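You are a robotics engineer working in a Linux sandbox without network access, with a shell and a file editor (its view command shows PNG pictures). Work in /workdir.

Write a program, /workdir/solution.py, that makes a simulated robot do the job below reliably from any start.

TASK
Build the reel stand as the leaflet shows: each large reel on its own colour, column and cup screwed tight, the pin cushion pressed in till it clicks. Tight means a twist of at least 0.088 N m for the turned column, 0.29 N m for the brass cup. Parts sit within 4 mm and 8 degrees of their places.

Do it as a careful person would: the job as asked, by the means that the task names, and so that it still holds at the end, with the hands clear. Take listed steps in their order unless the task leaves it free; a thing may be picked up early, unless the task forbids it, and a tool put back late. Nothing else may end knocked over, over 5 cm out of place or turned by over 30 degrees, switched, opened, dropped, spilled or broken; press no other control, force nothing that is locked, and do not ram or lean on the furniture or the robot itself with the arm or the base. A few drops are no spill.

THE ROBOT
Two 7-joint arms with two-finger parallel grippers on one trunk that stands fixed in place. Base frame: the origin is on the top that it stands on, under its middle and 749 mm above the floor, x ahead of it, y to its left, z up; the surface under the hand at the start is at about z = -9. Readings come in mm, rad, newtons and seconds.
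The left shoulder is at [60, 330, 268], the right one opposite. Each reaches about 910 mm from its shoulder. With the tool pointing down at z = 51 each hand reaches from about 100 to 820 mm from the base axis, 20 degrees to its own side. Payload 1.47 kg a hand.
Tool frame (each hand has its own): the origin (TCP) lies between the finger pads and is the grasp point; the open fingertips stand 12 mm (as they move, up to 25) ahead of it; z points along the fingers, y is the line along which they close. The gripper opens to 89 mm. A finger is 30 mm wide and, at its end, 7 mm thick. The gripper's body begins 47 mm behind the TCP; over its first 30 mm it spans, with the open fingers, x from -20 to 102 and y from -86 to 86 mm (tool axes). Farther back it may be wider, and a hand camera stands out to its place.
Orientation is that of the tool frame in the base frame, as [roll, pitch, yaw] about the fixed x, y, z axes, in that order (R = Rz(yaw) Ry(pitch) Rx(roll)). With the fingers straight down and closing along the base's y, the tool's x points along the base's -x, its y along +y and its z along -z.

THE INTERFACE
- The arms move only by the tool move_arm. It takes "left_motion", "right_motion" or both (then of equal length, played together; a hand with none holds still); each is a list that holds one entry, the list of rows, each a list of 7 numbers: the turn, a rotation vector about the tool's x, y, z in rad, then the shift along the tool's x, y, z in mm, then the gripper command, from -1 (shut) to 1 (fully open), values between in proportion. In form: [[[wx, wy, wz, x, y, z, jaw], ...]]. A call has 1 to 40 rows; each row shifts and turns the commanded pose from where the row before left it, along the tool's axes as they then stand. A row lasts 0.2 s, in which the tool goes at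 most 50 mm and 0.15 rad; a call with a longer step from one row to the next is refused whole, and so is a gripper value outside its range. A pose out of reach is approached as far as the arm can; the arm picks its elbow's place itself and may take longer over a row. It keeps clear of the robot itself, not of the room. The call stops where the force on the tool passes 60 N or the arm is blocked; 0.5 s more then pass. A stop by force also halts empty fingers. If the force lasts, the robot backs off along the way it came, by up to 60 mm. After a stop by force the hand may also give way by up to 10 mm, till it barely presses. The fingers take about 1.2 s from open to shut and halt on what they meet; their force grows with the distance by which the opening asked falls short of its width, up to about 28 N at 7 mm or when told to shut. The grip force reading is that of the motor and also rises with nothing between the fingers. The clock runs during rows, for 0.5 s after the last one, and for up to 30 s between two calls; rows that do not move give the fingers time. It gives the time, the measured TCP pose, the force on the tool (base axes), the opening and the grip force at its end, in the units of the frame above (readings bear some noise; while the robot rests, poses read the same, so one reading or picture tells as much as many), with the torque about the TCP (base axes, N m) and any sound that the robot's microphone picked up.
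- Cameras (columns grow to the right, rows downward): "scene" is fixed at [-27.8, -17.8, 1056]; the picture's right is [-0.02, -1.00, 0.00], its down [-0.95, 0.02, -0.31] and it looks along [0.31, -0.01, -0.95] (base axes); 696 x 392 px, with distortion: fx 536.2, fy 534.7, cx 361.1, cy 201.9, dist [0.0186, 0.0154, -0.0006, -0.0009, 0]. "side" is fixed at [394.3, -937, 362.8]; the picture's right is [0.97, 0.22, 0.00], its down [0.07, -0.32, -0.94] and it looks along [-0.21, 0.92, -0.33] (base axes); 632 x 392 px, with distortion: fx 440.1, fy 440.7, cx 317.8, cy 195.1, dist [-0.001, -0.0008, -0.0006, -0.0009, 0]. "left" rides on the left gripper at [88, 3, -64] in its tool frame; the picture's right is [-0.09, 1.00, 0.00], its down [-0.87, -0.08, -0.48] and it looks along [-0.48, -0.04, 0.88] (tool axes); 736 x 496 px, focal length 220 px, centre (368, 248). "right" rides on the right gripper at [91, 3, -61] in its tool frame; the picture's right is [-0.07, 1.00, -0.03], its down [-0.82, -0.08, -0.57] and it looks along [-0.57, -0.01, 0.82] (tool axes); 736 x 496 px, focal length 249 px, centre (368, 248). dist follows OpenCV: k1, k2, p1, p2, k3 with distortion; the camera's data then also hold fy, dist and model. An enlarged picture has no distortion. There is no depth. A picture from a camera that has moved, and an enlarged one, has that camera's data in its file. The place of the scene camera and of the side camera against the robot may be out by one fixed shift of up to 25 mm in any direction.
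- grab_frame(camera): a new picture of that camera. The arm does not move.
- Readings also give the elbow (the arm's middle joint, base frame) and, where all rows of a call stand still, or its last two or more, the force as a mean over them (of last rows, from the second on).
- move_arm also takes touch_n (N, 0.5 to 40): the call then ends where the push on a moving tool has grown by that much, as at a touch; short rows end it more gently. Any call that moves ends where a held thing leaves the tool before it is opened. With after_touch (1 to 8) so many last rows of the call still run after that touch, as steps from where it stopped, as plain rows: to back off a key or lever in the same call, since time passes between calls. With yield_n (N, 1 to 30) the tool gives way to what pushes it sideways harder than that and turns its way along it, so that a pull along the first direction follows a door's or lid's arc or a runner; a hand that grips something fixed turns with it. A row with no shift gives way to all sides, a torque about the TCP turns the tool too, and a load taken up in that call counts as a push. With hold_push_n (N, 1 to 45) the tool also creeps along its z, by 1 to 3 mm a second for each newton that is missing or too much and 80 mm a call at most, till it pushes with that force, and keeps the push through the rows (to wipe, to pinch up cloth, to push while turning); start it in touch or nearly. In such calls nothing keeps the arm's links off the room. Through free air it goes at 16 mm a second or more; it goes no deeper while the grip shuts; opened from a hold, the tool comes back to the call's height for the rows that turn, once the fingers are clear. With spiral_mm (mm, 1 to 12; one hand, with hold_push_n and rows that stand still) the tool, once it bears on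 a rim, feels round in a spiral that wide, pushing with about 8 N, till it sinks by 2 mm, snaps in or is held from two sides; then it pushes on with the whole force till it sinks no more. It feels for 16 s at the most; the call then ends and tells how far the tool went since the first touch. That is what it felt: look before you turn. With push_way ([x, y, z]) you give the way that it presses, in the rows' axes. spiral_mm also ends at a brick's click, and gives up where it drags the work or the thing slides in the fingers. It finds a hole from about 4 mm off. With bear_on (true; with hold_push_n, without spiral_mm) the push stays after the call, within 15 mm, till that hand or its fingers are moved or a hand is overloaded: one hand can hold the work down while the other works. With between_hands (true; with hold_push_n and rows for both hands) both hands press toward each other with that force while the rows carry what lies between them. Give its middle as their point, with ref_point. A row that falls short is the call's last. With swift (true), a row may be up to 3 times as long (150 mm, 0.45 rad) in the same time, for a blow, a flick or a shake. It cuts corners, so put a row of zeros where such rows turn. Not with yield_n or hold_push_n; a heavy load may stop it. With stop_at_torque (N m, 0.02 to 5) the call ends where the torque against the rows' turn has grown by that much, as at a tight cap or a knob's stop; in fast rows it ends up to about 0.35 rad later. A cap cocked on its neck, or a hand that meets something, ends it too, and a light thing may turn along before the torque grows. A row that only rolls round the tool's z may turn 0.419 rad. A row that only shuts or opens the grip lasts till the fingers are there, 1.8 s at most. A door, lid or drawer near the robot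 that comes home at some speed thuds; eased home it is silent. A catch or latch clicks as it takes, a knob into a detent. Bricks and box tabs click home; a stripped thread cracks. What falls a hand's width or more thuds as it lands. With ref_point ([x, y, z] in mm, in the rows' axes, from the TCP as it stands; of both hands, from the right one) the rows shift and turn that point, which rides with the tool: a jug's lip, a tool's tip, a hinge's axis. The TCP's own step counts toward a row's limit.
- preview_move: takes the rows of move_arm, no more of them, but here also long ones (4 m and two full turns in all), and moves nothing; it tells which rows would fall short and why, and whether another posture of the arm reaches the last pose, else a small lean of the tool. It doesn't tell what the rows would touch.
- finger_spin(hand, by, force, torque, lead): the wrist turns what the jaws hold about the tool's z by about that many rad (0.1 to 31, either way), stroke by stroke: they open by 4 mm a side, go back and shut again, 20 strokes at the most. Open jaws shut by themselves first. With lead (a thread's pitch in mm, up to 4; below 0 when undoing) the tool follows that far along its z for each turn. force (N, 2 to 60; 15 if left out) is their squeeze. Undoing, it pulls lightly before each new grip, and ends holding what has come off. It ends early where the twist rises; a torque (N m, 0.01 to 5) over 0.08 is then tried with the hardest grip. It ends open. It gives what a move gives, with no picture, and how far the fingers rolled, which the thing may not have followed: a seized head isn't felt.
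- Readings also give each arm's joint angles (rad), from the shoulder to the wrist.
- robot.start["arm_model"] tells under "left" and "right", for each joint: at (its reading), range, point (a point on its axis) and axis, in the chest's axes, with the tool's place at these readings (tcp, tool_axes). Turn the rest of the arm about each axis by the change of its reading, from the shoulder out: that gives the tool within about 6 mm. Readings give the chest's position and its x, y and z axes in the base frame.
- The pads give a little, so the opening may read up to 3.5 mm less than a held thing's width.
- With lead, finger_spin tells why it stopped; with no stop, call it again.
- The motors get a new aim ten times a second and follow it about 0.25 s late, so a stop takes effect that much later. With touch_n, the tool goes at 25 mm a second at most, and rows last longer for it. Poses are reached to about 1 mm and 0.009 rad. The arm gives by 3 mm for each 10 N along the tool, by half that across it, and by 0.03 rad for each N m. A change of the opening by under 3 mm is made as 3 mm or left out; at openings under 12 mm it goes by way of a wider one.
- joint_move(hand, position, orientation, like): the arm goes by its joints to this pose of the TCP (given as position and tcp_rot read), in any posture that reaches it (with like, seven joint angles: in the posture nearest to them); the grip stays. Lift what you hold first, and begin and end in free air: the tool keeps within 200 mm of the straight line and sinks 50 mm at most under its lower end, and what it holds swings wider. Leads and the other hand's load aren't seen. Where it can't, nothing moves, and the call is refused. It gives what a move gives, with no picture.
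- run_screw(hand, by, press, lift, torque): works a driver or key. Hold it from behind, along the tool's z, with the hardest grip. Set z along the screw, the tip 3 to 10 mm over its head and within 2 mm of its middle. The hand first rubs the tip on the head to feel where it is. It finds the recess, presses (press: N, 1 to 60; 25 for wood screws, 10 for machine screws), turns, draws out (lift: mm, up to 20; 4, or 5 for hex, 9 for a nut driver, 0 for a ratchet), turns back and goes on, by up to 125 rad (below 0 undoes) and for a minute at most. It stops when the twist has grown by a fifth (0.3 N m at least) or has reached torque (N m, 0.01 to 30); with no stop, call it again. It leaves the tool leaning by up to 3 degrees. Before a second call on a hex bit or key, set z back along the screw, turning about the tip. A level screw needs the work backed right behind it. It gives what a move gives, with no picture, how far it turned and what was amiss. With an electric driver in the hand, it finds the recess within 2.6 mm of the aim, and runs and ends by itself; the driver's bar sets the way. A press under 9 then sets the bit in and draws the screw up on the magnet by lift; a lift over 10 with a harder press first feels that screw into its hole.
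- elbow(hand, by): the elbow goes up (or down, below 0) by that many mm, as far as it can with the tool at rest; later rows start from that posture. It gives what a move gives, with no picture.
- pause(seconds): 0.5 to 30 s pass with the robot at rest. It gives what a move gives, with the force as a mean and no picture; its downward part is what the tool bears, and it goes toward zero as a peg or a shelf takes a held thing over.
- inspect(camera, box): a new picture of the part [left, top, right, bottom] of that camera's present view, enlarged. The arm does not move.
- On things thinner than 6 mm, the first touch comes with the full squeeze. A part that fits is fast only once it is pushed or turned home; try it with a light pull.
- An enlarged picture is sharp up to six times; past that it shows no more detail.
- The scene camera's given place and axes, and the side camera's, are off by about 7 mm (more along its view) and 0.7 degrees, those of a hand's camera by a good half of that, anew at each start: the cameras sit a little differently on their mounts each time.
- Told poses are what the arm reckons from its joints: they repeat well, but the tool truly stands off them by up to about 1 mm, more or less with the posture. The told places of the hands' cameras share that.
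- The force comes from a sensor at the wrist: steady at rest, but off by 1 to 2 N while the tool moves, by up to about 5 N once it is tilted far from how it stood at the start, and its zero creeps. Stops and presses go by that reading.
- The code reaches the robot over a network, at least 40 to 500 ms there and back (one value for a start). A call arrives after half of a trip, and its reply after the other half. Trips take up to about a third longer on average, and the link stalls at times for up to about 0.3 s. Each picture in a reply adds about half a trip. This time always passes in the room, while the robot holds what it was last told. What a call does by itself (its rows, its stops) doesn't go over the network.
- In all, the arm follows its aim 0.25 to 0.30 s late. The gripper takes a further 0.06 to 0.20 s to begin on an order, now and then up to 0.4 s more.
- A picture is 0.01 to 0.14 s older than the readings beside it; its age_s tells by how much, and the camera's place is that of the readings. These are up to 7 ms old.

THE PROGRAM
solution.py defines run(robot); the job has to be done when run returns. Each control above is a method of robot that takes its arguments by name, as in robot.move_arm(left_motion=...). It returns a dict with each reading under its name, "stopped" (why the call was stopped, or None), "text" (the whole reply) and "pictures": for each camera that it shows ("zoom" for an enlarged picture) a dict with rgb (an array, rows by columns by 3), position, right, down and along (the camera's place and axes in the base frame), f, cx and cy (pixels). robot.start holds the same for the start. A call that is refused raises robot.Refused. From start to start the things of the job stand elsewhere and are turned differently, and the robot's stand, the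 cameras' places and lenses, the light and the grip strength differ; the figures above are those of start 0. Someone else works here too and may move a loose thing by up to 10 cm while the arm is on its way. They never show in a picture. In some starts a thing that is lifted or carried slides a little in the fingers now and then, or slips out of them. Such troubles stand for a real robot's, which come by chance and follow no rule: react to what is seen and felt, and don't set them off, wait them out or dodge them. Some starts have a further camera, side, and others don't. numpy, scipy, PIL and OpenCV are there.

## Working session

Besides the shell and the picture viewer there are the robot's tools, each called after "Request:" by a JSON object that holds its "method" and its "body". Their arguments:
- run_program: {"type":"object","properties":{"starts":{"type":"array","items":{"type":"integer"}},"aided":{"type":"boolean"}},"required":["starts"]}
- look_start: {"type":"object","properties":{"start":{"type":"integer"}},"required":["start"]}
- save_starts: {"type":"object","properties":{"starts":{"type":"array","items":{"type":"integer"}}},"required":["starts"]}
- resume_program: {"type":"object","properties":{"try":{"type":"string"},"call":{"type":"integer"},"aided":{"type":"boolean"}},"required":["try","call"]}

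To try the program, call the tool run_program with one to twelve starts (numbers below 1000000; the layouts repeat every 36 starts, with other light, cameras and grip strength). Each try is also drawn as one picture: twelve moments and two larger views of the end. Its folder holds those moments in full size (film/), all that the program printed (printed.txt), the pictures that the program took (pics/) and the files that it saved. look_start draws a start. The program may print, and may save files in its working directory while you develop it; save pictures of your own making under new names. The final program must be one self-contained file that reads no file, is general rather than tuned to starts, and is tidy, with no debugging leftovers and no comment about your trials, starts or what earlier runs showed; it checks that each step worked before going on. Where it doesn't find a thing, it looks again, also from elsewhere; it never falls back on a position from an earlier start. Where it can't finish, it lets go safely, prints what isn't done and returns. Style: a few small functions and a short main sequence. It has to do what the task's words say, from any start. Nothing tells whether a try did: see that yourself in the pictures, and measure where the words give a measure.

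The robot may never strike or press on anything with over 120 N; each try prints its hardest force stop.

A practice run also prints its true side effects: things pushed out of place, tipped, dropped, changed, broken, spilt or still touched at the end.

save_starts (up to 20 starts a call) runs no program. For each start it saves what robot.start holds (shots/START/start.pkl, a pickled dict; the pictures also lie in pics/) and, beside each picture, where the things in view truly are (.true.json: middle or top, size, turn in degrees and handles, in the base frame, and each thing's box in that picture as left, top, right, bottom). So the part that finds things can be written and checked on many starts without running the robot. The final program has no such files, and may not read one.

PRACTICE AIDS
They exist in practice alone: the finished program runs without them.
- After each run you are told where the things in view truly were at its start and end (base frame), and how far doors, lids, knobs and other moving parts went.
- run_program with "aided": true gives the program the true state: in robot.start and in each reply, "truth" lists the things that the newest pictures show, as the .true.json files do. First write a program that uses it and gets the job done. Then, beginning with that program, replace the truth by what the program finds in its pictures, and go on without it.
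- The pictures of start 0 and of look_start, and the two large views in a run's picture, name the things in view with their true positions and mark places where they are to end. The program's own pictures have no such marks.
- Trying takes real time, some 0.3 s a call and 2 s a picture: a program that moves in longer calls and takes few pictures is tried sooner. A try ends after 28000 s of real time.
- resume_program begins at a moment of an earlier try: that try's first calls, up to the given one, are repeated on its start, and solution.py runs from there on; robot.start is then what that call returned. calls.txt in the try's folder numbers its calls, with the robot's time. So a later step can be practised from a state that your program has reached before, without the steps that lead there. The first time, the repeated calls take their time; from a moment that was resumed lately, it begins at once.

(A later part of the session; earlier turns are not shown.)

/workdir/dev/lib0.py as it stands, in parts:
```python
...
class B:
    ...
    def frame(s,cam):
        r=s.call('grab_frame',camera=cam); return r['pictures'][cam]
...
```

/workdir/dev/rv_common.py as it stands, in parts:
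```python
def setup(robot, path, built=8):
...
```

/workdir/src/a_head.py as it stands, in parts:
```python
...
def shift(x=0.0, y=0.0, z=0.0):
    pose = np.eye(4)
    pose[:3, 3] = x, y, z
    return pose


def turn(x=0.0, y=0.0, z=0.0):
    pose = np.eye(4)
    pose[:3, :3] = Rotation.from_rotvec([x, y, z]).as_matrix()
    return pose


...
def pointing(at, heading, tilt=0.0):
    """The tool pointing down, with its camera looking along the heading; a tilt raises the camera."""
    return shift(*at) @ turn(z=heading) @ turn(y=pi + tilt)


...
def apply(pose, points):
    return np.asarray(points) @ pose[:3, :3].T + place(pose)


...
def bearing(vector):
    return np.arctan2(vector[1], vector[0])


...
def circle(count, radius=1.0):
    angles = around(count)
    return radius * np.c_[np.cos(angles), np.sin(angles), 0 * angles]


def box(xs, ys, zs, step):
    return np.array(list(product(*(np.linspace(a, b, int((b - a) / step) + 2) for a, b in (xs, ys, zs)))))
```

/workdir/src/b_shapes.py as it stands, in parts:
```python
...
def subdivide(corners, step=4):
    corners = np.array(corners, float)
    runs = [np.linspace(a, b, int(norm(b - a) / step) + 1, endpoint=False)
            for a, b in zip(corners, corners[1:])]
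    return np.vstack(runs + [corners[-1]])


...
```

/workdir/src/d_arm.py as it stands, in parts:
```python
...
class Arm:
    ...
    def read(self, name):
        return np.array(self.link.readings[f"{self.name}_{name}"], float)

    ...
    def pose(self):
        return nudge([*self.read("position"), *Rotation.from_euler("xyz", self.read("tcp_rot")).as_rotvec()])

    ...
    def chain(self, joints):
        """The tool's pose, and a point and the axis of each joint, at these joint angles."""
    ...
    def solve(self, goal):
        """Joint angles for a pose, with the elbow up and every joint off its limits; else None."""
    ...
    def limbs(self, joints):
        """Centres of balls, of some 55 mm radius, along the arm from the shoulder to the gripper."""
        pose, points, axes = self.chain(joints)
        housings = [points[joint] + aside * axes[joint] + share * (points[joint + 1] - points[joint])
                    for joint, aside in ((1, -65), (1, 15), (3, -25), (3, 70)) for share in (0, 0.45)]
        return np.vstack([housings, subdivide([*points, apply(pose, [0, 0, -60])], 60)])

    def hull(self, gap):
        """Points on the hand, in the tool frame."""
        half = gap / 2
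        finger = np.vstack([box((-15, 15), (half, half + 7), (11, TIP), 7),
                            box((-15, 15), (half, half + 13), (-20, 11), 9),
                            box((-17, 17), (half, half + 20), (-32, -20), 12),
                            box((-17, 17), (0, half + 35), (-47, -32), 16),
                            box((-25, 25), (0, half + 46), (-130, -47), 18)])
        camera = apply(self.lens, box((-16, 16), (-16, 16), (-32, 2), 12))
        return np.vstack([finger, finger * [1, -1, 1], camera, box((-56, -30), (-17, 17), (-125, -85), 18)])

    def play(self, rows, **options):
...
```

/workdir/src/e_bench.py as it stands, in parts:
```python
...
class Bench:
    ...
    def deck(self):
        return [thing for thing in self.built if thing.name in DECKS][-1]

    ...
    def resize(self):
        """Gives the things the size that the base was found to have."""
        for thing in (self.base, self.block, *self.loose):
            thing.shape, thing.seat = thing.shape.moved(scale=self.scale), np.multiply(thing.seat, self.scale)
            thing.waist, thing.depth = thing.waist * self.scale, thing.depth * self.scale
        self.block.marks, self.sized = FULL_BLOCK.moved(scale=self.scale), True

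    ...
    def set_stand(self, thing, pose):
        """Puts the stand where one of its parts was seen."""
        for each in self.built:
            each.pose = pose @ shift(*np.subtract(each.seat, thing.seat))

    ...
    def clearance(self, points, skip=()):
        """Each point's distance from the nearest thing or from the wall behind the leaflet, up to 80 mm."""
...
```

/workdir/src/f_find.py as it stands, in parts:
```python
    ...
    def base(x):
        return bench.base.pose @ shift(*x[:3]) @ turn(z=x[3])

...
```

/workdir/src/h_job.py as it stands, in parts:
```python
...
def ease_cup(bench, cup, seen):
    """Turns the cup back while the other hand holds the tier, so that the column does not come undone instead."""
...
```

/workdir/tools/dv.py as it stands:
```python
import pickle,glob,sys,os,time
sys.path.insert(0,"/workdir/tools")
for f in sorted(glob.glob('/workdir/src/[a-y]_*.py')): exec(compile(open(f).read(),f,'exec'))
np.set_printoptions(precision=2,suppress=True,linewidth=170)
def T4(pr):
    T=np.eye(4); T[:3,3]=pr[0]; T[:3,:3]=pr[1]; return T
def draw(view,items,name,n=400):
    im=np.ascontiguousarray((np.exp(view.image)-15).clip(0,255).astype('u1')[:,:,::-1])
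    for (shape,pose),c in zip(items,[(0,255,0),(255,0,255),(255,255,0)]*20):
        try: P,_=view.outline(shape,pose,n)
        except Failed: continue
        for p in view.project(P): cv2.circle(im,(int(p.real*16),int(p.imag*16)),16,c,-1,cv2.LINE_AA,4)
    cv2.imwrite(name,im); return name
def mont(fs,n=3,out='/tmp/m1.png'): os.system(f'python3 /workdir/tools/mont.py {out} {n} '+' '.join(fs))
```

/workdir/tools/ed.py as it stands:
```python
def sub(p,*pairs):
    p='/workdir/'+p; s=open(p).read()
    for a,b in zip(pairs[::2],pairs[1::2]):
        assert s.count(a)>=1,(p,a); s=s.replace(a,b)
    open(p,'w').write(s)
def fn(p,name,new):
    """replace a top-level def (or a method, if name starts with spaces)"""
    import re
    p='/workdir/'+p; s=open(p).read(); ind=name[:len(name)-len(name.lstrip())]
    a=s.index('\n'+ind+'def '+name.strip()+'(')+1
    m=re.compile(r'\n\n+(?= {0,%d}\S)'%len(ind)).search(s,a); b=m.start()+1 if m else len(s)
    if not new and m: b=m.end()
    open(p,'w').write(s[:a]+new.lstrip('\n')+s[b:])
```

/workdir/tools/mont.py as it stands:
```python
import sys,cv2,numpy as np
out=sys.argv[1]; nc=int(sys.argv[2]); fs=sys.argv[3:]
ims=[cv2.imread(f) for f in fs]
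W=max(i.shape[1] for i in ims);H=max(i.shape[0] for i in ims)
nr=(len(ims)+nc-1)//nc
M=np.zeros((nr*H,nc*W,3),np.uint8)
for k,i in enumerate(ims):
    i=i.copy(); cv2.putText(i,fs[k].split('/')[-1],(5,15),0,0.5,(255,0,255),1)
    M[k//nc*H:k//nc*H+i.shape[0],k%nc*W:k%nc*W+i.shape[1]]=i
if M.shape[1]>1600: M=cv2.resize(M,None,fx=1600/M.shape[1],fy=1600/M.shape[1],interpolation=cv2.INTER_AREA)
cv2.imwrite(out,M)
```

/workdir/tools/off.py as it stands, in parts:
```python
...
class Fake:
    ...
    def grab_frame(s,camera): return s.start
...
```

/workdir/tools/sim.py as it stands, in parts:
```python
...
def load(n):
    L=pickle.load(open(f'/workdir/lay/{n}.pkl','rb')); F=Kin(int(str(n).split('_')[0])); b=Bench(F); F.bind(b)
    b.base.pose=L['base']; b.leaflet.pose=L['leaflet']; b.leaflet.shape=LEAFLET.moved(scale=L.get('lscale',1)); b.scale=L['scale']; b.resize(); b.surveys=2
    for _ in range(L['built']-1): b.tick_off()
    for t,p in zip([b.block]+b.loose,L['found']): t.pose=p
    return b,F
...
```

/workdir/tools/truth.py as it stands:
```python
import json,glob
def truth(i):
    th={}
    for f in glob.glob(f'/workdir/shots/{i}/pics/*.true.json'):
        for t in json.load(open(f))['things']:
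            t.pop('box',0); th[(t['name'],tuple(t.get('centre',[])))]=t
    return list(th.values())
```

View /workdir/runs/075_start380/film.png

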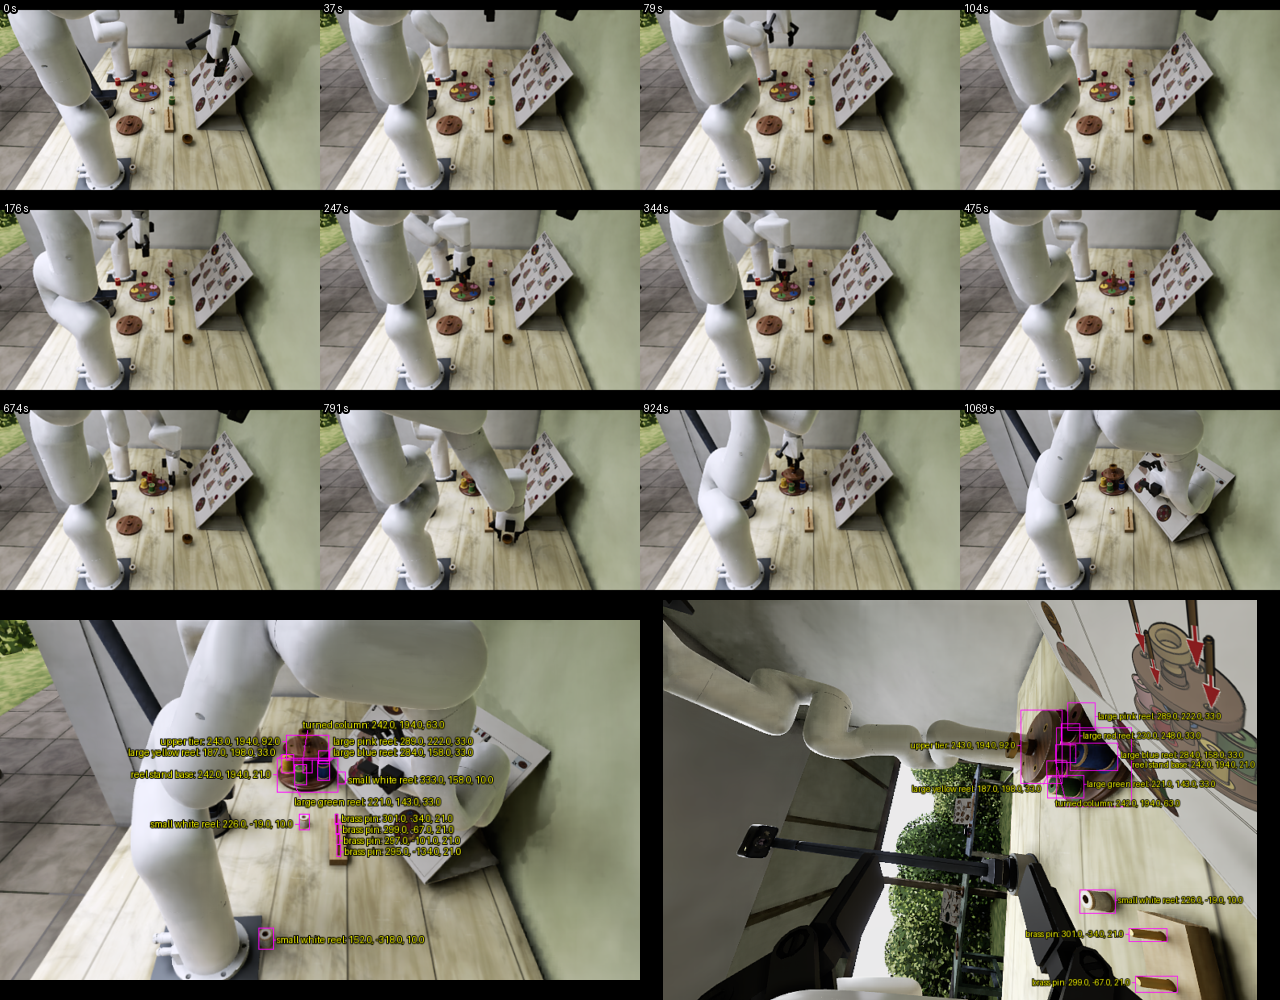

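```bash
cd /workdir; tools/short < runs/075_start380/log.txt | tail -60 | cut -c1-220; cat dev/rv_common.py; sed -n 1,200p src/b_shapes.py | grep -n -A8 "LEAFLET\|def posts"
```

```text
524 locate base r q 0.78 at [243.5 189.2 -3.9] moved [-0.6 -0. ] 0.0
525 locate tier r q 0.95 at [243.9 189.5 79.5] moved [0.5 0.4] -0.1
530 hover the cup right [243.5 189.2 147.8] tilt 0.00 rank 0 cost 8.2 of 2 ()
531 locate tier r q 0.94 at [244. 189.2 79.5] moved [0.6 0.1] -0.1
537 took 39.7 of 40.8 off [-0.7 -0. -0.4]
   Tz 2 0 2 1 1 2 2 2 1 0 2 1 2 2 2 2 2 1 2 1
557 stroke twist 0.08833333333333333
563 took 40.0 of 40.8 off [-0.6 -0. -0.2]
   Tz 2 2 1 2 2 2 2 2 1 3 2 1 1 2 1 2 2 1 1 2
583 stroke twist 0.08833333333333333
589 took 40.3 of 40.8 off [-0.4 -0.6 0. ]
   Tz 2 1 1 2 2 2 0 1 1 2 2 2 1 2 1 1 2 1 1 2
609 stroke twist 0.08833333333333333
615 took 40.0 of 40.8 off [ 0.4 -0.4 0.3]
   Tz 2 2 2 1 1 2 2 2 2 1 2 2 1 0 1 1 2
632 stroke twist 0.08833333333333333
645 hover the tier left [244. 189.2 170.7] tilt 0.00 rank 0 cost 9.3 of 2 ()
646 locate base l q 0.80 at [242.2 195.2 -3.9] moved [-1.9 6. ] -7.8
647 locate tier l q 0.95 at [242.2 195.4 79.5] moved [-0. 0.1] -23.9
650 hover the tier left [217.9 230.4 117.9] tilt 0.00 rank 0 cost 1.6 of 16 ()
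652 l p [218.4, 230.5, 117.1] j7 0.731 F [-0.4, 0.4, 0.7] Tz 0.01 o 0.0 g 22.9 touch
653 l p [206.3, 217.7, 116.7] j7 1.234 F [0.1, 0.2, 2.6] Tz -0.03 o 0.0 g 22.1
658 hover the tier left [242.2 195.2 170.7] tilt 0.00 rank 0 cost 7.4 of 2 ()
659 locate base l q 0.78 at [242.2 194.9 -3.9] moved [ 0.1 -0.3] -0.0
660 locate tier l q 0.93 at [242.6 195.4 79.5] moved [0.3 0.5] -12.6
663 hover the tier left [272.2 226.1 117.9] tilt 0.00 rank 0 cost 2.2 of 16 ()
665 l p [273.0, 226.2, 117.0] j7 -0.845 F [-0.3, 0.4, 0.7] Tz 0.0 o 0.0 g 22.6 touch
666 l p [265.2, 232.6, 117.0] j7 -0.66 F [1.0, 0.9, 3.1] Tz -0.02 o 0.0 g 23.1
670 hover the tier left [242.2 194.9 170.7] tilt 0.00 rank 0 cost 12.5 of 2 ()
671 locate base l q 0.79 at [242.3 195.1 -3.9] moved [0. 0.1] 0.0
672 locate tier l q 0.96 at [242.9 195.4 79.5] moved [0.6 0.4] -9.8
676 hover the tier left [210.8 223.5 117.9] tilt 0.00 rank 0 cost 2.4 of 16 ()
678 l p [210.6, 224.2, 116.8] j7 -2.056 F [-0.1, 0.5, 0.8] Tz 0.01 o 0.0 g 22.2 touch
679 l p [205.6, 217.6, 117.0] j7 -1.878 F [-1.4, 1.4, 3.8] Tz -0.02 o 0.0 g 21.7
683 hover the tier left [242.3 195.1 170.7] tilt 0.00 rank 0 cost 17.5 of 2 ()
684 locate base l q 0.79 at [242.3 194.9 -3.9] moved [ 0. -0.2] 0.0
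685 locate tier l q 0.95 at [242.6 195.2 79.5] moved [0.4 0.3] -8.1
691 hover the tier's edge right [307.2 104.7 86.4] tilt 1.57 rank 0 cost 3.2 of 11 ()
693 r p [307.0, 104.9, 144.7] j7 -1.119 F [0.2, -0.2, 0.9] Tz -0.01 o 23.7 g 0.1 the arm was blocked
693 FAILED in screw stopped in row 3 (right hand): the arm was blocked; the commanded pose is now the measured one q 0.95
696 r p [327.8, 72.8, 147.4] j7 -1.115 F [0.4, -0.5, 0.9] Tz -0.02 o 33.6 g 0.0 the arm was blocked (hand on something
696 FAILED in clear_hands stopped in row 5 (right hand): the arm was blocked (hand on something outside); the commanded pose 
699 r p [329.5, 69.7, 151.4] j7 -1.114 F [0.6, -0.7, 1.1] Tz -0.01 o 43.5 g 0.1 the arm was blocked (hand on something
699 FAILED in clear_hands stopped in row 3 (right hand): the arm was blocked (hand on something outside); the commanded pose 
702 r p [319.6, 65.9, 161.9] j7 -1.117 F [0.5, -0.5, 0.7] Tz -0.02 o 53.8 g 0.1 the arm was blocked (hand on something
702 FAILED in clear_hands stopped in row 3 (right hand): the arm was blocked (hand on something outside); the commanded pose 
705 r p [332.1, 46.8, 165.3] j7 -1.115 F [-0.2, -0.3, 1.4] Tz -0.08 o 63.7 g 0.1 the arm was blocked (hand on something
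705 FAILED in clear_hands stopped in row 4 (right hand): the arm was blocked (hand on something outside); the commanded pose 
708 r p [346.9, 30.2, 176.8] j7 -1.112 F [0.4, -0.2, 0.6] Tz 0.0 o 73.6 g 0.1 the arm was blocked (hand on something
708 FAILED in clear_hands stopped in row 5 (right hand): the arm was blocked (hand on something outside); the commanded pose 
711 r p [333.0, 26.6, 188.2] j7 -1.11 F [0.4, 0.0, 0.8] Tz 0.03 o 83.5 g 0.0 the arm was blocked (hand on something
711 FAILED in clear_hands stopped in row 3 (right hand): the arm was blocked (hand on something outside); the commanded pose 
714 r p [341.8, 17.7, 191.9] j7 -1.108 F [0.1, -0.4, 0.9] Tz -0.05 o 89.0 g 0.0 the arm was blocked (hand on something
714 FAILED in clear_hands stopped in row 3 (right hand): the arm was blocked (hand on something outside); the commanded pose 
717 r p [358.6, -5.6, 198.1] j7 -1.105 F [0.2, -0.5, 0.7] Tz -0.05 o 89.0 g 0.1 the arm was blocked (hand on something
717 FAILED in clear_hands stopped in row 5 (right hand): the arm was blocked (hand on something outside); the commanded pose 
717 FAILED in add_part the cup could not be fitted q 0.95
717 FAILED in add_part the cup could not be fitted q 0.95
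720 r p [360.3, -13.3, 199.7] j7 -1.105 F [0.8, -0.4, 1.2] Tz 0.02 o 89.0 g 0.1 the arm was blocked (hand on something
720 FAILED in clear_hands stopped in row 3 (right hand): the arm was blocked (hand on something outside); the commanded pose 

def setup(robot, path, built=8):
    b = _S['bench'] = Bench(robot); D = pickle.load(open('/workdir/runs/' + path, 'rb'))
    b.base.pose = D['base']; b.leaflet.pose = D['leaflet']; b.scale = D['scale']; b.resize(); b.surveys = 1
    b.arms[0].mount[:] = D['views'][0]['mount']; b.arms[1].mount[:] = D['views'][-1]['mount']
    for _ in range(D['built'] - 1): b.tick_off()
    for t, p in zip([b.block] + b.loose, D['found']): t.pose = p
    while len(b.built) < built: b.tick_off()
    cup = b.loose[0]; cup.pose = b.seat(cup)
    return b, cup
def YAWS(b, tag=''):
    _S['n'] += 1
    T = b.link.robot.grab_frame(camera=min(b.arms, key=lambda a: a.pose[2, 3]).name)['truth']
    LOG('YAW', tag, *[f"{t['name'].split()[-1][:3]} {t['yaw']:.0f}" for t in T if any(k in t['name'] for k in ('tier', 'base', 'column', 'cup'))])
wrapf('ease_cup', lambda r, pre, b, *a: YAWS(b, 'eased'))
wrapf('drag_tier', lambda r, pre, b, *a: YAWS(b, 'dragged'))
wrapf('pinch_tier', lambda r, pre, b, *a: (LOG('pinched F', r.read('force'), r.read('ft_torque').tolist()), YAWS(b, 'pinched')))
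wrapf('wind', lambda r, pre, *a: YAWS(_S['bench'], 'wound'))
19:    def posts(self, pose):
20-        """Upright cylinders (x, y, top, radius) that cover the shape at this pose."""
21-        discs = np.array(self.discs, float)
22-        posts = np.c_[apply(pose, discs[:, :3]), discs[:, 3]]
23-        posts[:, 2] += discs[:, 3] * norm(pose[:2, 2])
24-        return posts
25-
26-    def rims(self, margin=0):
27-        return np.vstack([circle(12, radius + margin) + [x, y, z] for x, y, z, radius in self.discs])
--
121:LEAFLET = (line((100, -208, 173), (0, -208, 2), (0, 208, 2), (100, 208, 173))
122-           + line((47, -200, 82), (47, 200, 82)) + line((4, 0, 9), (47, 0, 82))
123-           + copies(line((47, 0, 82), (100, 0, 173)), [(0, y, 0) for y in (-100, 0, 100)])
124-           + Shape(discs=tuple((x, y, 2, 22) for x in range(20, 171, 30) for y in range(-189, 190, 27))))
125-ROBOT_FEET = (turned((57, 0), (57, 55), (38, 60), (38, 150))
126-              + copies(turned((64, 0), (64, 12), (50, 25), (50, 330)) + Shape(discs=((0, 0, 330, 70),))
127-                       + Shape(discs=tuple((x, y, 0, 20) for x in range(-60, 61, 20) for y in (-45, 0, 45))),
128-                       [(60, 330, 0), (60, -330, 0)]))
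129-
```

```bash
cd /workdir; cat /tmp/t6.py 2>/dev/null | head -40; ls tools; grep -n "^69[0-3] " runs/075_start380/log.txt | cut -c1-400; grep -n "leaflet" runs/075_start380/log.txt | head -5 | cut -c1-300
```

```text
import sys; lay=int(sys.argv[1]); sys.argv=['x']
exec(open('/workdir/tools/sim.py').read())
b,F=load(lay); rng=np.random.default_rng(lay)
while len(b.built)<16: b.tick_off()
n=bad=0; tops=[]
while n<60:
    arm=b.arms[rng.integers(2)]
    T=pointing((rng.uniform(50,580),rng.uniform(-480,480),30),rng.uniform(-pi,pi),rng.choice([0,0,.3,-.3]))
    if effort(b,arm,T,30)>15: continue
    T=HOVER@T; j=arm.solve(T); d=rng.uniform(-1.2,1.2); ok=True
    for k in range(8): j[2]+=d/8; ok&=arm.converge(j,T,2)
    if not ok or arm.chain(j)[1][3,2]<300: continue
    ops=[(effort(b,arm,g,30),g) for g in [pointing(place(b.base.pose)+[0,0,230],a) for a in rng.uniform(-pi,pi,3)]]
    c,g=min(ops,key=lambda o:o[0])
    if c==np.inf: continue
    b.link.readings.update(F.at(arm,j,22.4)); arm.gap=22.4; n+=1
    try: glide(b,arm,g)
    except OutOfReach:
        bad+=1; print(lay,'BAD',arm.name,place(T),j,'z',arm.pose[2,3].round(),end=' ')
        try: park(b,arm); print('parks')
        except OutOfReach: print('STUCK')
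print(lay,n,bad)
cal1.py
cal2.py
dv.py
ed.py
holds.py
lg
mk
mont.py
mosaic.py
off.py
pr
short
sim.py
simall
sv.py
svall.py
svv.py
tf
tfind.py
truth.py
why.py
330:691   hover the tier's edge right [307.2 104.7  86.4] tilt 1.57 rank 0 cost 3.2 of 11 ()
331:693       r p [307.0, 104.9, 144.7] j7 -1.119 F [0.2, -0.2, 0.9] Tz -0.01 o 23.7 g 0.1   the arm was blocked
332:693 FAILED in screw stopped in row 3 (right hand): the arm was blocked; the commanded pose is now the measured one q 0.95
```

```bash
cd /workdir; cat tools/sim.py | head -70; sed -n 685,696p runs/075_start380/calls.txt | cut -c1-330
```

```text
# kinematics-only run of the whole job on saved layouts
exec(open('/workdir/tools/off.py').read())
class Kin(Fake):
    def bind(s,b): s.arms={a.name:a for a in b.arms}; s.ext=[]; s.b=b
    def at(s,a,j,gap=None):
        T=a.chain(j)[0]; gap=a.read('opening') if gap is None else gap
        s.ext.append(max(a.limbs(j)[:,1].max()+55,apply(T,a.hull(gap))[:,1].max()))
        return {a.name+'_position':place(T),a.name+'_tcp_rot':Rotation.from_matrix(T[:3,:3]).as_euler('xyz'),a.name+'_joint angles':j,a.name+'_opening':gap,'text':'snap','stopped':None}
    def joint_move(s,hand,like,**k):
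        a=s.arms[hand]
        for j in np.linspace(a.read('joint angles'),like,8): r=s.at(a,j)
        return r
    def preview_move(s,**k): return dict(text='')
    def move_arm(s,**k):
        a=s.arms['left' if 'left_motion' in k else 'right']; T=a.pose; j=a.read('joint angles')
        for row in k[a.name+'_motion'][0]: T=T@shift(*row[3:6])@turn(*row[:3])
        assert a.converge(j,T,-1)
        return s.at(a,j,a.gap or None)
def load(n):
    L=pickle.load(open(f'/workdir/lay/{n}.pkl','rb')); F=Kin(int(str(n).split('_')[0])); b=Bench(F); F.bind(b)
    b.base.pose=L['base']; b.leaflet.pose=L['leaflet']; b.leaflet.shape=LEAFLET.moved(scale=L.get('lscale',1)); b.scale=L['scale']; b.resize(); b.surveys=2
    for _ in range(L['built']-1): b.tick_off()
    for t,p in zip([b.block]+b.loose,L['found']): t.pose=p
    return b,F
locate=lambda b,a,t:t.pose
def take(arm,goal,width): arm.grip(width+14); arm.move(goal); arm.grip(width)
def regrip(arm,goal,width,roll): take(arm,goal,width)
def screw(b,part,*a):
    tool,width=grasp(part,0); arm,g=reach_over(b,part,tool,width+14); return arm
def press_home(b,part,told): return reach_over(b,part,shift(z=part.height+TIP),0)[0]
def check_seated(*a): pass
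def survey(b): raise KeyboardInterrupt
_hover=hover
def hover(b,options,what):
    r=_hover(b,options,what); c=next(o[0] for o in options if o[2] is r[1])
    if c>float(os.environ.get('C',12)): out.append('%s %s (%d,%d) c%.0f/%d%s'%(what.replace('the ',''),r[0].name[0],*place(r[1])[:2],c,sum(o[0]<np.inf for o in options),' l%.1f'%r[3] if len(r)>3 and r[3] is not None else ''))
    return r
def simulate(n,b,F):
    global out; out=[]; t0=time.time()
    for arm in b.arms: arm.move(shift(min(0,420-arm.pose[0,3]),0,max(0,410-arm.pose[2,3]))@arm.pose)
    clear_hands(b); e0=max(F.ext); F.ext.clear(); ymax=max(t.middle[1] for t in b.loose if t.pose is not None)
    while b.loose:
        p=b.loose[0]; m=None if p.pose is None else p.middle[:2].round()
        try: add_part(b,p)
        except KeyboardInterrupt:
            out.append(f'FAIL {p.name} {m}')
            for a in b.arms: a.load=None
        except Failed as e: out.append(f'FAIL2 {e}')
        b.tick_off()
        if '_' in str(n): break
    print(n,'%.0fs'%(time.time()-t0),'ext %.0f %.0f y %.0f b %.0f |'%(e0,max(F.ext or [0]),ymax,b.base.pose[1,3]),'; '.join(out),flush=True)
if __name__=='__main__' and 'sim.py' in sys.argv[0]:
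    for n in sys.argv[1:]: simulate(n,*load(n))
685 1021.8 s inspect
686 1025.3 s joint_move
687 1026.2 s move_arm
688 1029.4 s joint_move
689 1032.0 s joint_move
690 1033.0 s move_arm
691 1033.1 s preview_move
692 1034.5 s move_arm
693 1035.6 s move_arm
694 1036.8 s move_arm
695 1038.1 s move_arm
696 1039.6 s move_arm
```

```bash
cd /workdir; cat tools/off.py | head -30; cat > /tmp/t7.py <<'E'
import sys; sys.argv=['x']
exec(open('/workdir/tools/sim.py').read())
b,F=load(20)
D=pickle.load(open('/workdir/runs/075_start380/sv2.pkl','rb'))
print(D['leaflet'].round(2), D['base'][:3,3]); print(pickle.load(open('/workdir/runs/075_start380/sv1.pkl','rb'))['leaflet'].round(2)); print(b.leaflet.pose.round(2))
b.leaflet.pose=D['leaflet']
arm=b.arms[1]
d=np.array([242.6-307.2,195.2-104.7]); 
for way in (-1,1):
    T=pointing((307.2,104.7,86.4),bearing(d)+pi,-pi/2)@turn(z=way*pi/2)
    if T[:2,2]@d<0: T=pointing((307.2,104.7,86.4),bearing(d),-pi/2)@turn(z=way*pi/2)
    for dz in (0,58):
        j=arm.solve(shift(z=dz)@T)
        if j is None: print(way,None); continue
        L=arm.limbs(j); print(way,dz,j.round(2)); print(np.c_[L,b.clearance(L)][-12:].round())
print(arm.model['point'].round(), arm.model['tcp'])
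E
python3 /tmp/t7.py
```

```text
# offline bench from saved survey data
exec(open('/workdir/tools/dv.py').read())
from truth import truth
KEY={'tier':'tier','block':'block','cup':'cup','large reel':'large','small reel':'small','cushion':'cushion','column':'column','pin':'brass pin'}
def mkview(d):
    v=View.__new__(View); v.__dict__.update(d); v.image=np.float32(v.image); v.screens=[]; v.fields={}; v.hand=[(Shape(*s),p) for s,p in d.get('hand',[])]; return v
def mkbench(D):
    b=Bench.__new__(Bench); b.base,b.block=Thing('base',BASE,pose=D['base']),Thing('block',BLOCK); b.leaflet=Thing('leaflet',LEAFLET,pose=D.get('leaflet')); b.feet=Thing('robot',ROBOT_FEET,pose=np.eye(4))
    b.scale=D['scale']; b.built=[b.base]; b.misses=[]; b.surveys=int(os.environ.get("SV",2)); b.loose=parts_list(); b.resize(); return b
class Fake:
    Refused=KeyError
    def __init__(s,n): s.start=pickle.load(open(f'/workdir/shots/{n%36}/start.pkl','rb'))
    def grab_frame(s,camera): return s.start
def fullbench(D,n,key='found'):
    b=Bench(Fake(n)); b.base.pose=D['base']; b.leaflet.pose=D['leaflet']; b.scale=D['scale']; b.resize(); b.surveys=2
    for _ in range(D['built']-1): b.tick_off()
    for t,p in zip([b.block]+b.loose,D[key]): t.pose=p
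    return b
[[  1.07   0.13   0.   437.  ]
 [ -0.13   1.07   0.    82.  ]
 [  0.     0.     1.08  -3.92]
 [  0.     0.     0.     1.  ]] [243.45 190.21  -3.92]
[[  1.07   0.13   0.   437.  ]
 [ -0.13   1.07   0.    82.  ]
 [  0.     0.     1.08  -3.92]
 [  0.     0.     0.     1.  ]]
[[  0.99   0.12   0.   437.  ]
 [ -0.12   0.99   0.    79.  ]
 [  0.     0.     1.    -4.17]
 [  0.     0.     0.     1.  ]]
-1 0 [ 0.53  0.73  0.    2.05  1.49  1.6  -1.21]
[[ 290. -194.  402.   80.]
 [ 318. -177.  353.   80.]
 [ 346. -161.  304.   80.]
 [ 373. -145.  255.   80.]
 [ 401. -128.  206.   80.]
 [ 429. -112.  158.   59.]
 [ 429. -112.  158.   59.]
 [ 417.  -80.  134.   60.]
 [ 406.  -49.  110.   61.]
 [ 394.  -17.   86.   62.]
 [ 368.   19.   86.   50.]
 [ 342.   56.   86.   50.]]
-1 58 [ 0.53  0.57  0.    2.12  1.49  1.61 -1.12]
[[ 266. -209.  441.   80.]
 [ 297. -190.  395.   80.]
 [ 329. -171.  350.   80.]
 [ 360. -153.  304.   80.]
 [ 392. -134.  258.   80.]
 [ 424. -115.  213.   80.]
 [ 424. -115.  213.   80.]
 [ 414.  -83.  190.   80.]
 [ 404.  -50.  167.   80.]
 [ 394.  -17.  144.   80.]
 [ 368.   19.  144.   80.]
 [ 342.   56.  144.   80.]]
1 0 [0.53 0.73 0.   2.05 1.49 1.6  1.93]
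[[ 290. -194.  402.   80.]
 [ 318. -177.  353.   80.]
 [ 346. -161.  304.   80.]
 [ 373. -145.  255.   80.]
 [ 401. -128.  206.   80.]
 [ 429. -112.  157.   59.]
 [ 429. -112.  157.   59.]
 [ 417.  -80.  134.   60.]
 [ 406.  -49.  110.   61.]
 [ 394.  -17.   86.   62.]
 [ 368.   19.   86.   50.]
 [ 342.   56.   86.   50.]]
1 58 [0.53 0.57 0.   2.12 1.49 1.61 2.02]
[[ 266. -209.  441.   80.]
 [ 297. -190.  395.   80.]
 [ 329. -171.  350.   80.]
 [ 360. -153.  304.   80.]
 [ 392. -134.  258.   80.]
 [ 423. -116.  213.   80.]
 [ 423. -116.  213.   80.]
 [ 414.  -83.  190.   80.]
 [ 404.  -50.  167.   80.]
 [ 394.  -17.  144.   80.]
 [ 368.   19.  144.   80.]
 [ 342.   56.  144.   80.]]
[[  60. -330.    0.]
 [  60. -330.    0.]
 [  72. -324.  293.]
 [ 115. -294.  290.]
 [ 397.  -98.  217.]
 [ 397.  -98.  217.]
 [ 459.  -54.  120.]] [459.4 -54.3 -29.5]
```

```bash
cd /workdir; ls runs/075_start380/film runs/075_start380/pics | tail -40; sed -n 322,331p runs/075_start380/log.txt | cut -c1-300; cat dev/rv.py | head -30
```

```text
522_zoom.json
522_zoom.png
528_zoom.json
528_zoom.png
529_zoom.json
529_zoom.png
534_zoom.json
534_zoom.png
545_zoom.json
545_zoom.png
551_zoom.json
551_zoom.png
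552_zoom.json
552_zoom.png
559_zoom.json
559_zoom.png
570_zoom.json
570_zoom.png
581_zoom.json
581_zoom.png
582_zoom.json
582_zoom.png
588_zoom.json
588_zoom.png
706_zoom.json
706_zoom.png
707_zoom.json
707_zoom.png
720_zoom.json
720_zoom.png
721_zoom.json
721_zoom.png
732_zoom.json
732_zoom.png
733_zoom.json
733_zoom.png
745_zoom.json
745_zoom.png
746_zoom.json
746_zoom.png
671    locate base l q 0.79 at [242.3 195.1  -3.9] moved [0.  0.1] 0.0
672    locate tier l q 0.96 at [242.9 195.4  79.5] moved [0.6 0.4] -9.8
676   hover the tier left [210.8 223.5 117.9] tilt 0.00 rank 0 cost 2.4 of 16 ()
678       l p [210.6, 224.2, 116.8] j7 -2.056 F [-0.1, 0.5, 0.8] Tz 0.01 o 0.0 g 22.2   touch
679       l p [205.6, 217.6, 117.0] j7 -1.878 F [-1.4, 1.4, 3.8] Tz -0.02 o 0.0 g 21.7  
683   hover the tier left [242.3 195.1 170.7] tilt 0.00 rank 0 cost 17.5 of 2 ()
684    locate base l q 0.79 at [242.3 194.9  -3.9] moved [ 0.  -0.2] 0.0
685    locate tier l q 0.95 at [242.6 195.2  79.5] moved [0.4 0.3] -8.1
691   hover the tier's edge right [307.2 104.7  86.4] tilt 1.57 rank 0 cost 3.2 of 11 ()
693       r p [307.0, 104.9, 144.7] j7 -1.119 F [0.2, -0.2, 0.9] Tz -0.01 o 23.7 g 0.1   the arm was blocked

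def run(robot):
    b, part = setup(robot, '065_start20/sv1.pkl', 16); arm = b.arms[0]; _S['all'] = 1
    b.set_stand(b.base, shift(191, 140, b.table) @ turn(z=np.radians(173 - 90)))
    arm.gap, arm.load, arm.hold, part.pose = 0, part, inv(arm.pose) @ shift(151, -317, 80 - part.height / 2), None
    hover(b, placings(b, arm, part, arm.hold, 22), 'x')
```

```bash
cd /workdir; cat > dev/rv.py <<'E'

def SHOT(b, tag):
    for cam in ('scene', 'side'):
        try: cv2.imwrite(f'{tag}_{cam}.png', b.link.robot.grab_frame(camera=cam)['pictures'][cam]['rgb'][..., ::-1])
        except Exception as e: print(e)
def run(robot):
    b, cup = setup(robot, '075_start380/sv2.pkl', 8); _S['all'] = 1
    b.set_stand(b.base, shift(242.3, 194.9, b.table) @ turn(z=bearing(b.base.pose[:, 0]) - np.radians(7.8)))
    SHOT(b, 'a0')
    old = Arm.assume; k = [0]
    def assume(s, j):
        r = old(s, j); k[0] += 1; SHOT(b, f'a{k[0]}'); print(k[0], s.name, j.round(2), s.read('joint angles')); return r
    Arm.assume = assume
    try: ease_cup(b, cup, b.deck.pose @ turn(z=np.radians(-8.1)))
    except Failed as e: print(e)
    SHOT(b, 'end')
E
tools/mk dev/hooks.py dev/rv_common.py dev/rv.py
```

```text
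1695 /workdir/solution.py
```

Request:
{"method": "resume_program", "body": {"try": "075_start380", "call": 685, "aided": true}}

```text
start 380: the program ran to its end; ended at 1015 s after 20 calls; force stops 0; side effects: none; picture: runs/077_start380/film.png
truly, at the start (base frame, mm): reel stand base middle [193.0, 145.0, 21.0], turned -166.0 degrees; large red reel middle [42.0, 231.0, 16.0], turned 137.0 degrees; large yellow reel middle [16.0, 79.0, 16.0], turned 127.0 degrees; large green reel middle [326.0, 40.0, 16.0], turned 148.0 degrees; large blue reel middle [346.0, 206.0, 16.0], turned 175.0 degrees; large pink reel middle [359.0, 432.0, 16.0], turned -146.0 degrees; upper tier middle [125.0, -99.0, 9.0], turned 75.0 degrees; brass pin middle [301.0, -34.0, 21.0], turned -53.0 degrees; small white reel middle [328.0, 157.0, 10.0], turned -159.0 degrees; brass pin middle [299.0, -67.0, 21.0], turned -74.0 degrees; small white reel middle [152.0, -318.0, 10.0], turned 117.0 degrees; brass pin middle [297.0, -101.0, 21.0], turned -22.0 degrees; small white reel middle [226.0, -19.0, 10.0], turned -128.0 degrees; brass pin middle [295.0, -134.0, 21.0], turned -136.0 degrees; small white reel middle [442.0, 327.0, 10.0], turned -123.0 degrees; turned column middle [348.0, 308.0, 10.0], turned -68.0 degrees
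truly, at the end (base frame, mm): reel stand base middle [219.0, 118.0, 21.0], turned -10.0 degrees; large red reel middle [172.0, 354.0, 11.0], turned 149.0 degrees; large yellow reel middle [138.0, 323.0, 11.0], turned 170.0 degrees; large green reel middle [201.0, 141.0, 28.0], turned -64.0 degrees; large blue reel middle [157.0, 138.0, 27.0], turned -75.0 degrees; large pink reel middle [380.0, 273.0, 11.0], turned 135.0 degrees; upper tier middle [143.0, 244.0, 9.0], turned 87.0 degrees; brass pin middle [301.0, -34.0, 21.0], turned -53.0 degrees; small white reel middle [418.0, 198.0, 10.0], turned -139.0 degrees; brass pin middle [299.0, -67.0, 21.0], turned -74.0 degrees; small white reel middle [152.0, -318.0, 10.0], turned 117.0 degrees; brass pin middle [297.0, -101.0, 21.0], turned -22.0 degrees; small white reel middle [226.0, -19.0, 10.0], turned -128.0 degrees; brass pin middle [295.0, -134.0, 21.0], turned -136.0 degrees; small white reel middle [442.0, 327.0, 10.0], turned -123.0 degrees; turned column middle [219.0, 118.0, 63.0], turned 69.0 degrees
1 left [-0.2 -0.   0.5  1.1 -0.1  2.4  0.1] [-0.3 -0.   0.5  1.1 -0.1  2.4  0.1]
2 left [ 1.8  0.1 -1.7  1.1  0.   2.4  0. ] [ 1.7  0.1 -1.7  1.1  0.   2.4 -0. ]
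3 right [ 0.5  0.4  0.   2.2  1.5  1.6 -1. ] [ 0.5  0.4  0.   2.2  1.5  1.6 -1. ]
stopped in row 3 (right hand): the arm was blocked; the commanded pose is now the measured one
```

```bash
cd /workdir/runs/077_start380; ls; python3 ../../tools/mont.py /tmp/m1.png 2 a2_scene.png a3_scene.png end_scene.png $(ls film/*.png | tail -1)
```

```text
a0_scene.png
a0_side.png
a1_scene.png
a1_side.png
a2_scene.png
a2_side.png
a3_scene.png
a3_side.png
calls.txt
end_scene.png
end_side.png
film
film.png
log.txt
pics
printed.txt
solution.py
```

View /tmp/m1.png

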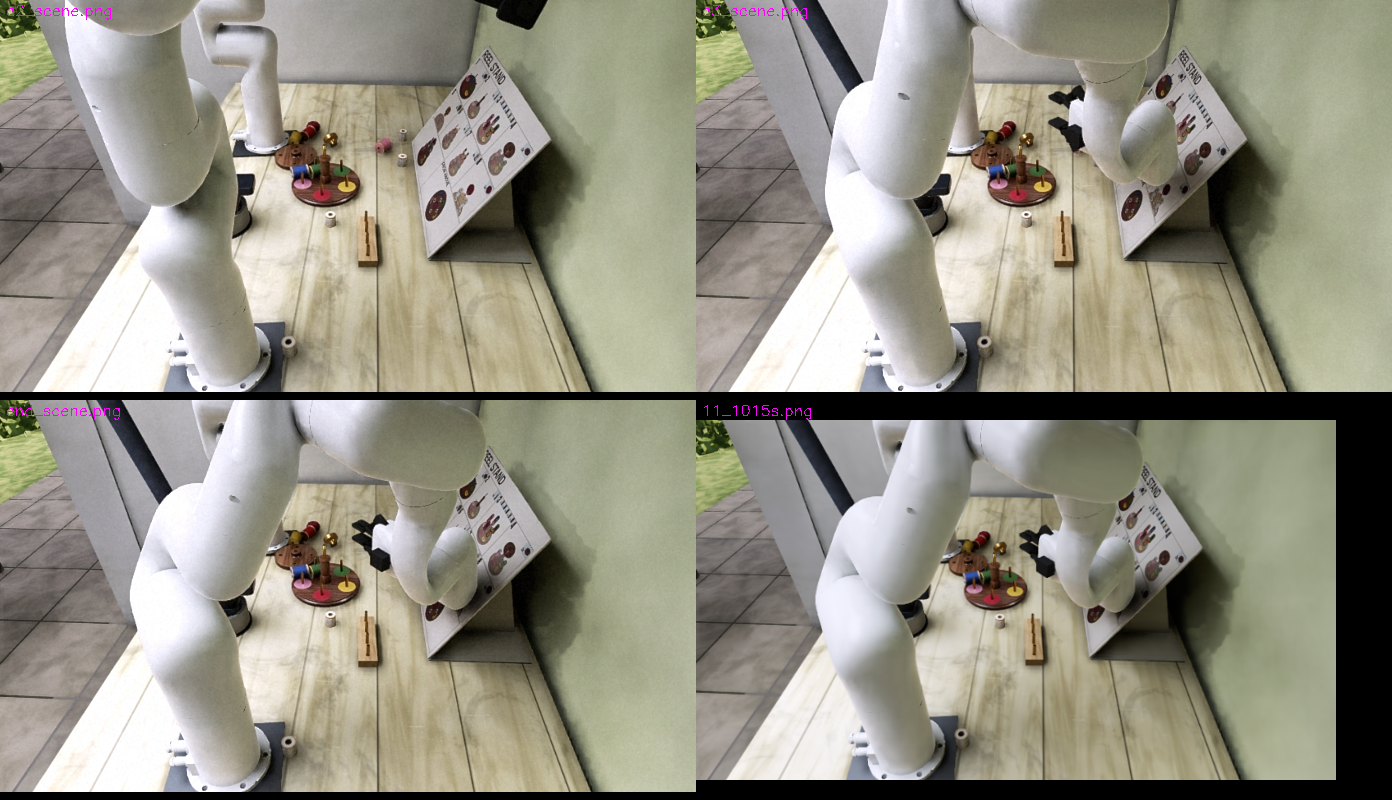

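```bash
cd /workdir; grep -n "hull\|limbs" src/f_find.py src/c_vision.py; cat > /tmp/t8.py <<'E'
import sys,json; sys.argv=['x']
exec(open('/workdir/tools/sim.py').read())
b,F=load(20); arm=b.arms[1]
import glob
print(open('/workdir/runs/077_start380/log.txt').read()[-900:])
js=sorted(glob.glob('/workdir/runs/077_start380/pics/*side.json'))[-1]; C=json.load(open(js)); print(C)
E
python3 /tmp/t8.py
```

```text
0.11]
5 joint_move [373.1, 272.6, 530.2] [1.744, 0.113, -1.665, 1.094, 0.014, 2.353, -0.016]
6 joint_move [306.3, 104.9, 199.8] [0.492, 0.422, 0.044, 2.164, 1.489, 1.602, -1.014]
7 move_arm [307.6, 103.5, 156.8] [0.487, 0.536, 0.047, 2.131, 1.478, 1.593, -1.096]
8 preview_move None None
8   hover the tier's edge right [306.8 104.3  86.4] tilt 1.57 rank 0 cost 3.2 of 11 ()
9 move_arm [307.4, 103.5, 156.4] [0.487, 0.536, 0.045, 2.133, 1.478, 1.592, -1.096]
10 move_arm [306.6, 103.5, 146.8] [0.487, 0.56, 0.047, 2.124, 1.477, 1.588, -1.114]
10       r p [306.6, 103.5, 146.8] j7 -1.114 F [0.7, -0.6, 1.2] Tz 0.01 o 23.7 g 0.0   the arm was blocked
10 FAILED in pinch_tier stopped in row 3 (right hand): the arm was blocked; the commanded pose is now the measured one q 0.00
10 FAILED in ease_cup stopped in row 3 (right hand): the arm was blocked; the commanded pose is now the measured one q 0.00

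{'position': [-18.6, -180.8, 970.9], 'right': [0.732, -0.6813, 0.0], 'down': [-0.6303, -0.6773, -0.3795], 'along': [0.2585, 0.2778, -0.9252], 'f': 411.2, 'cx': 327.0, 'cy': 195.7, 'fy': 409.8, 'dist': [-0.0733, 0.0178, -0.0015, -0.0011, 0], 'model': 'radial', 'age_s': 0.111}
```

```bash
cd /workdir; cat > /tmp/t8.py <<'E'
import sys,json; sys.argv=['x']
exec(open('/workdir/tools/sim.py').read())
b,F=load(20); arm=b.arms[1]
import glob
j=np.array([0.487, 0.56, 0.047, 2.124, 1.477, 1.588, -1.114]); T,P,A=arm.chain(j); ims=[]
for cam in ('scene','side'):
    C=json.load(open(sorted(glob.glob(f'/workdir/runs/077_start380/pics/*{cam}.json'))[-1])); im=cv2.resize(cv2.imread(f'/workdir/runs/077_start380/end_{cam}.png'),None,fx=3,fy=3,interpolation=cv2.INTER_CUBIC)
    R=np.array([C['right'],C['down'],C['along']])
    def pr(X):
        X=(np.atleast_2d(X)-C['position'])@R.T
        return (3*cv2.projectPoints(X,np.zeros(3),np.zeros(3),np.array([[C['f'],0,C['cx']],[0,C.get('fy',C['f']),C['cy']],[0,0,1]]),np.array(C.get('dist',[0]*5),float))[0][:,0]).astype(int)
    for z in (-150,-220,-290):
        cv2.polylines(im,[pr(apply(T,circle(24,42)+[0,0,z]))],True,(0,0,255),1)
    for s,c in ((1,(0,200,0)),(-1,(255,0,0))):
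        cv2.polylines(im,[pr([P[5],P[5]+s*100*A[5]])],False,c,2)
    cv2.polylines(im,[pr(P)],False,(0,255,255),1)
    c=pr(P[5])[0]; x,y=max(0,c[0]-350),max(0,c[1]-350); ims.append(im[y:y+700,x:x+700])
cv2.imwrite('/tmp/m1.png',np.hstack(ims))
E
python3 /tmp/t8.py
```

```text
(no output)
```

View /tmp/m1.png

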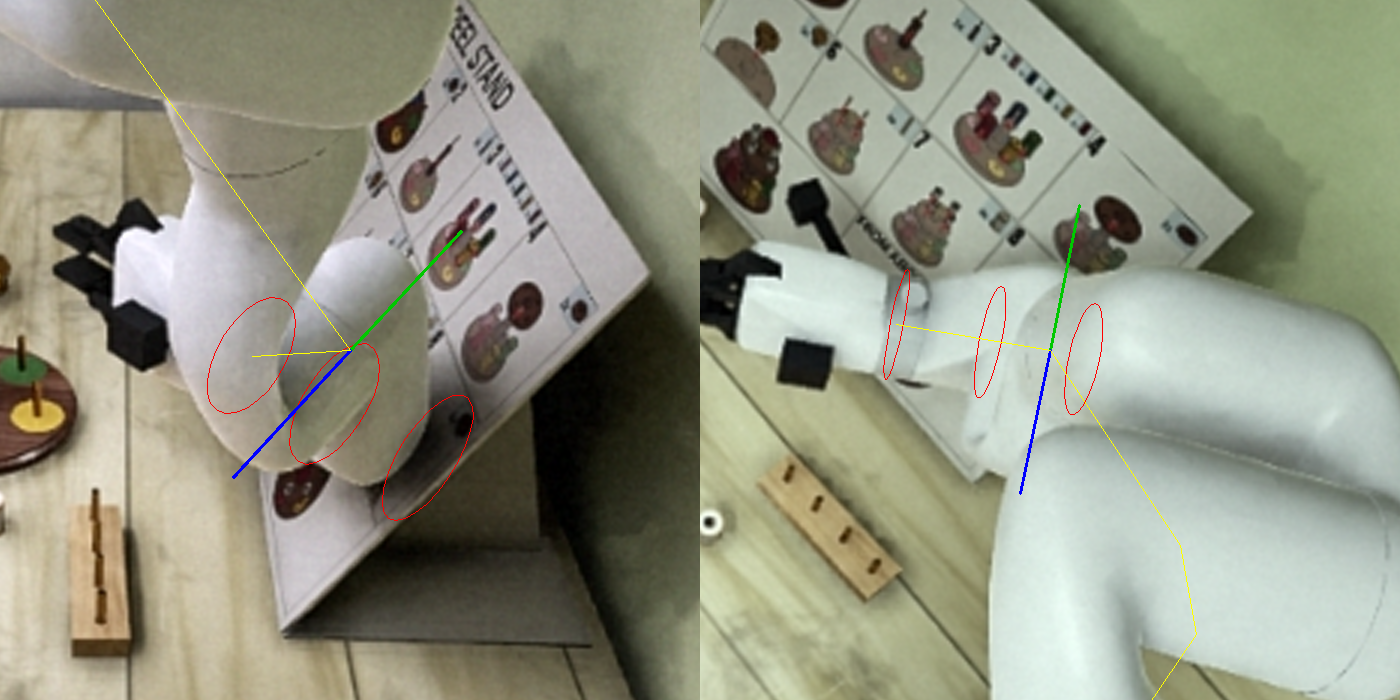

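```bash
cd /workdir; cat > /tmp/e.py <<'E'
exec(open('/workdir/tools/ed.py').read())
sub('src/d_arm.py',
'''        return np.vstack([housings, subdivide([*points, apply(pose, [0, 0, -60])], 60)])
''','''        spine = [*points[:4], points[5] - 45 * axes[5], *points[5:], apply(pose, [0, 0, -60])]
        return np.vstack([housings, subdivide(spine, 60)])
''',
'''        """Points on the hand, in the tool frame."""''','''        """Points on the hand and the wrist, in the tool frame."""''',
'''        return np.vstack([finger, finger * [1, -1, 1], camera, box((-56, -30), (-17, 17), (-125, -85), 18)])
''','''        wrist = [circle(8, 42) + [0, 0, z] for z in (-165, -220, -275)]
        return np.vstack([finger, finger * [1, -1, 1], camera, box((-56, -30), (-17, 17), (-125, -85), 18), *wrist])
''')
E
cat > /tmp/t9.py <<'E'
import sys; sys.argv=['x']
exec(open('/workdir/tools/sim.py').read())
b,F=load(20); arm=b.arms[1]
j=np.array([0.487, 0.56, 0.047, 2.124, 1.477, 1.588, -1.114]); T,P,A=arm.chain(j); print(P.round()); print(arm.limbs(j).round())
E
python3 /tmp/t9.py; grep -n -A6 "def subdivide" src/*.py
```

```text
[[  60. -330.  268.]
 [  60. -330.  268.]
 [ 198. -257.  516.]
 [ 236. -234.  489.]
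 [ 423. -117.  216.]
 [ 423. -117.  216.]
 [ 394.  -19.  147.]]
[[  90. -387.  268.]
 [ 152. -355.  380.]
 [  53. -317.  268.]
 [ 115. -284.  380.]
 [ 248. -256.  488.]
 [ 333. -203.  365.]
 [ 201. -174.  490.]
 [ 285. -121.  368.]
 [  60. -330.  268.]
 [  60. -330.  268.]
 [  88. -315.  318.]
 [ 115. -301.  367.]
 [ 143. -286.  417.]
 [ 170. -272.  467.]
 [ 198. -257.  516.]
 [ 236. -234.  489.]
 [ 267. -215.  443.]
 [ 298. -195.  398.]
 [ 329. -176.  352.]
 [ 361. -156.  307.]
 [ 392. -137.  261.]
 [ 423. -117.  216.]
 [ 423. -117.  216.]
 [ 414.  -84.  193.]
 [ 404.  -52.  170.]
 [ 394.  -19.  147.]
 [ 368.   18.  147.]
 [ 342.   54.  147.]]
src/b_shapes.py:30:def subdivide(corners, step=4):
src/b_shapes.py-31-    corners = np.array(corners, float)
src/b_shapes.py-32-    runs = [np.linspace(a, b, int(norm(b - a) / step) + 1, endpoint=False)
src/b_shapes.py-33-            for a, b in zip(corners, corners[1:])]
src/b_shapes.py-34-    return np.vstack(runs + [corners[-1]])
src/b_shapes.py-35-
src/b_shapes.py-36-
```

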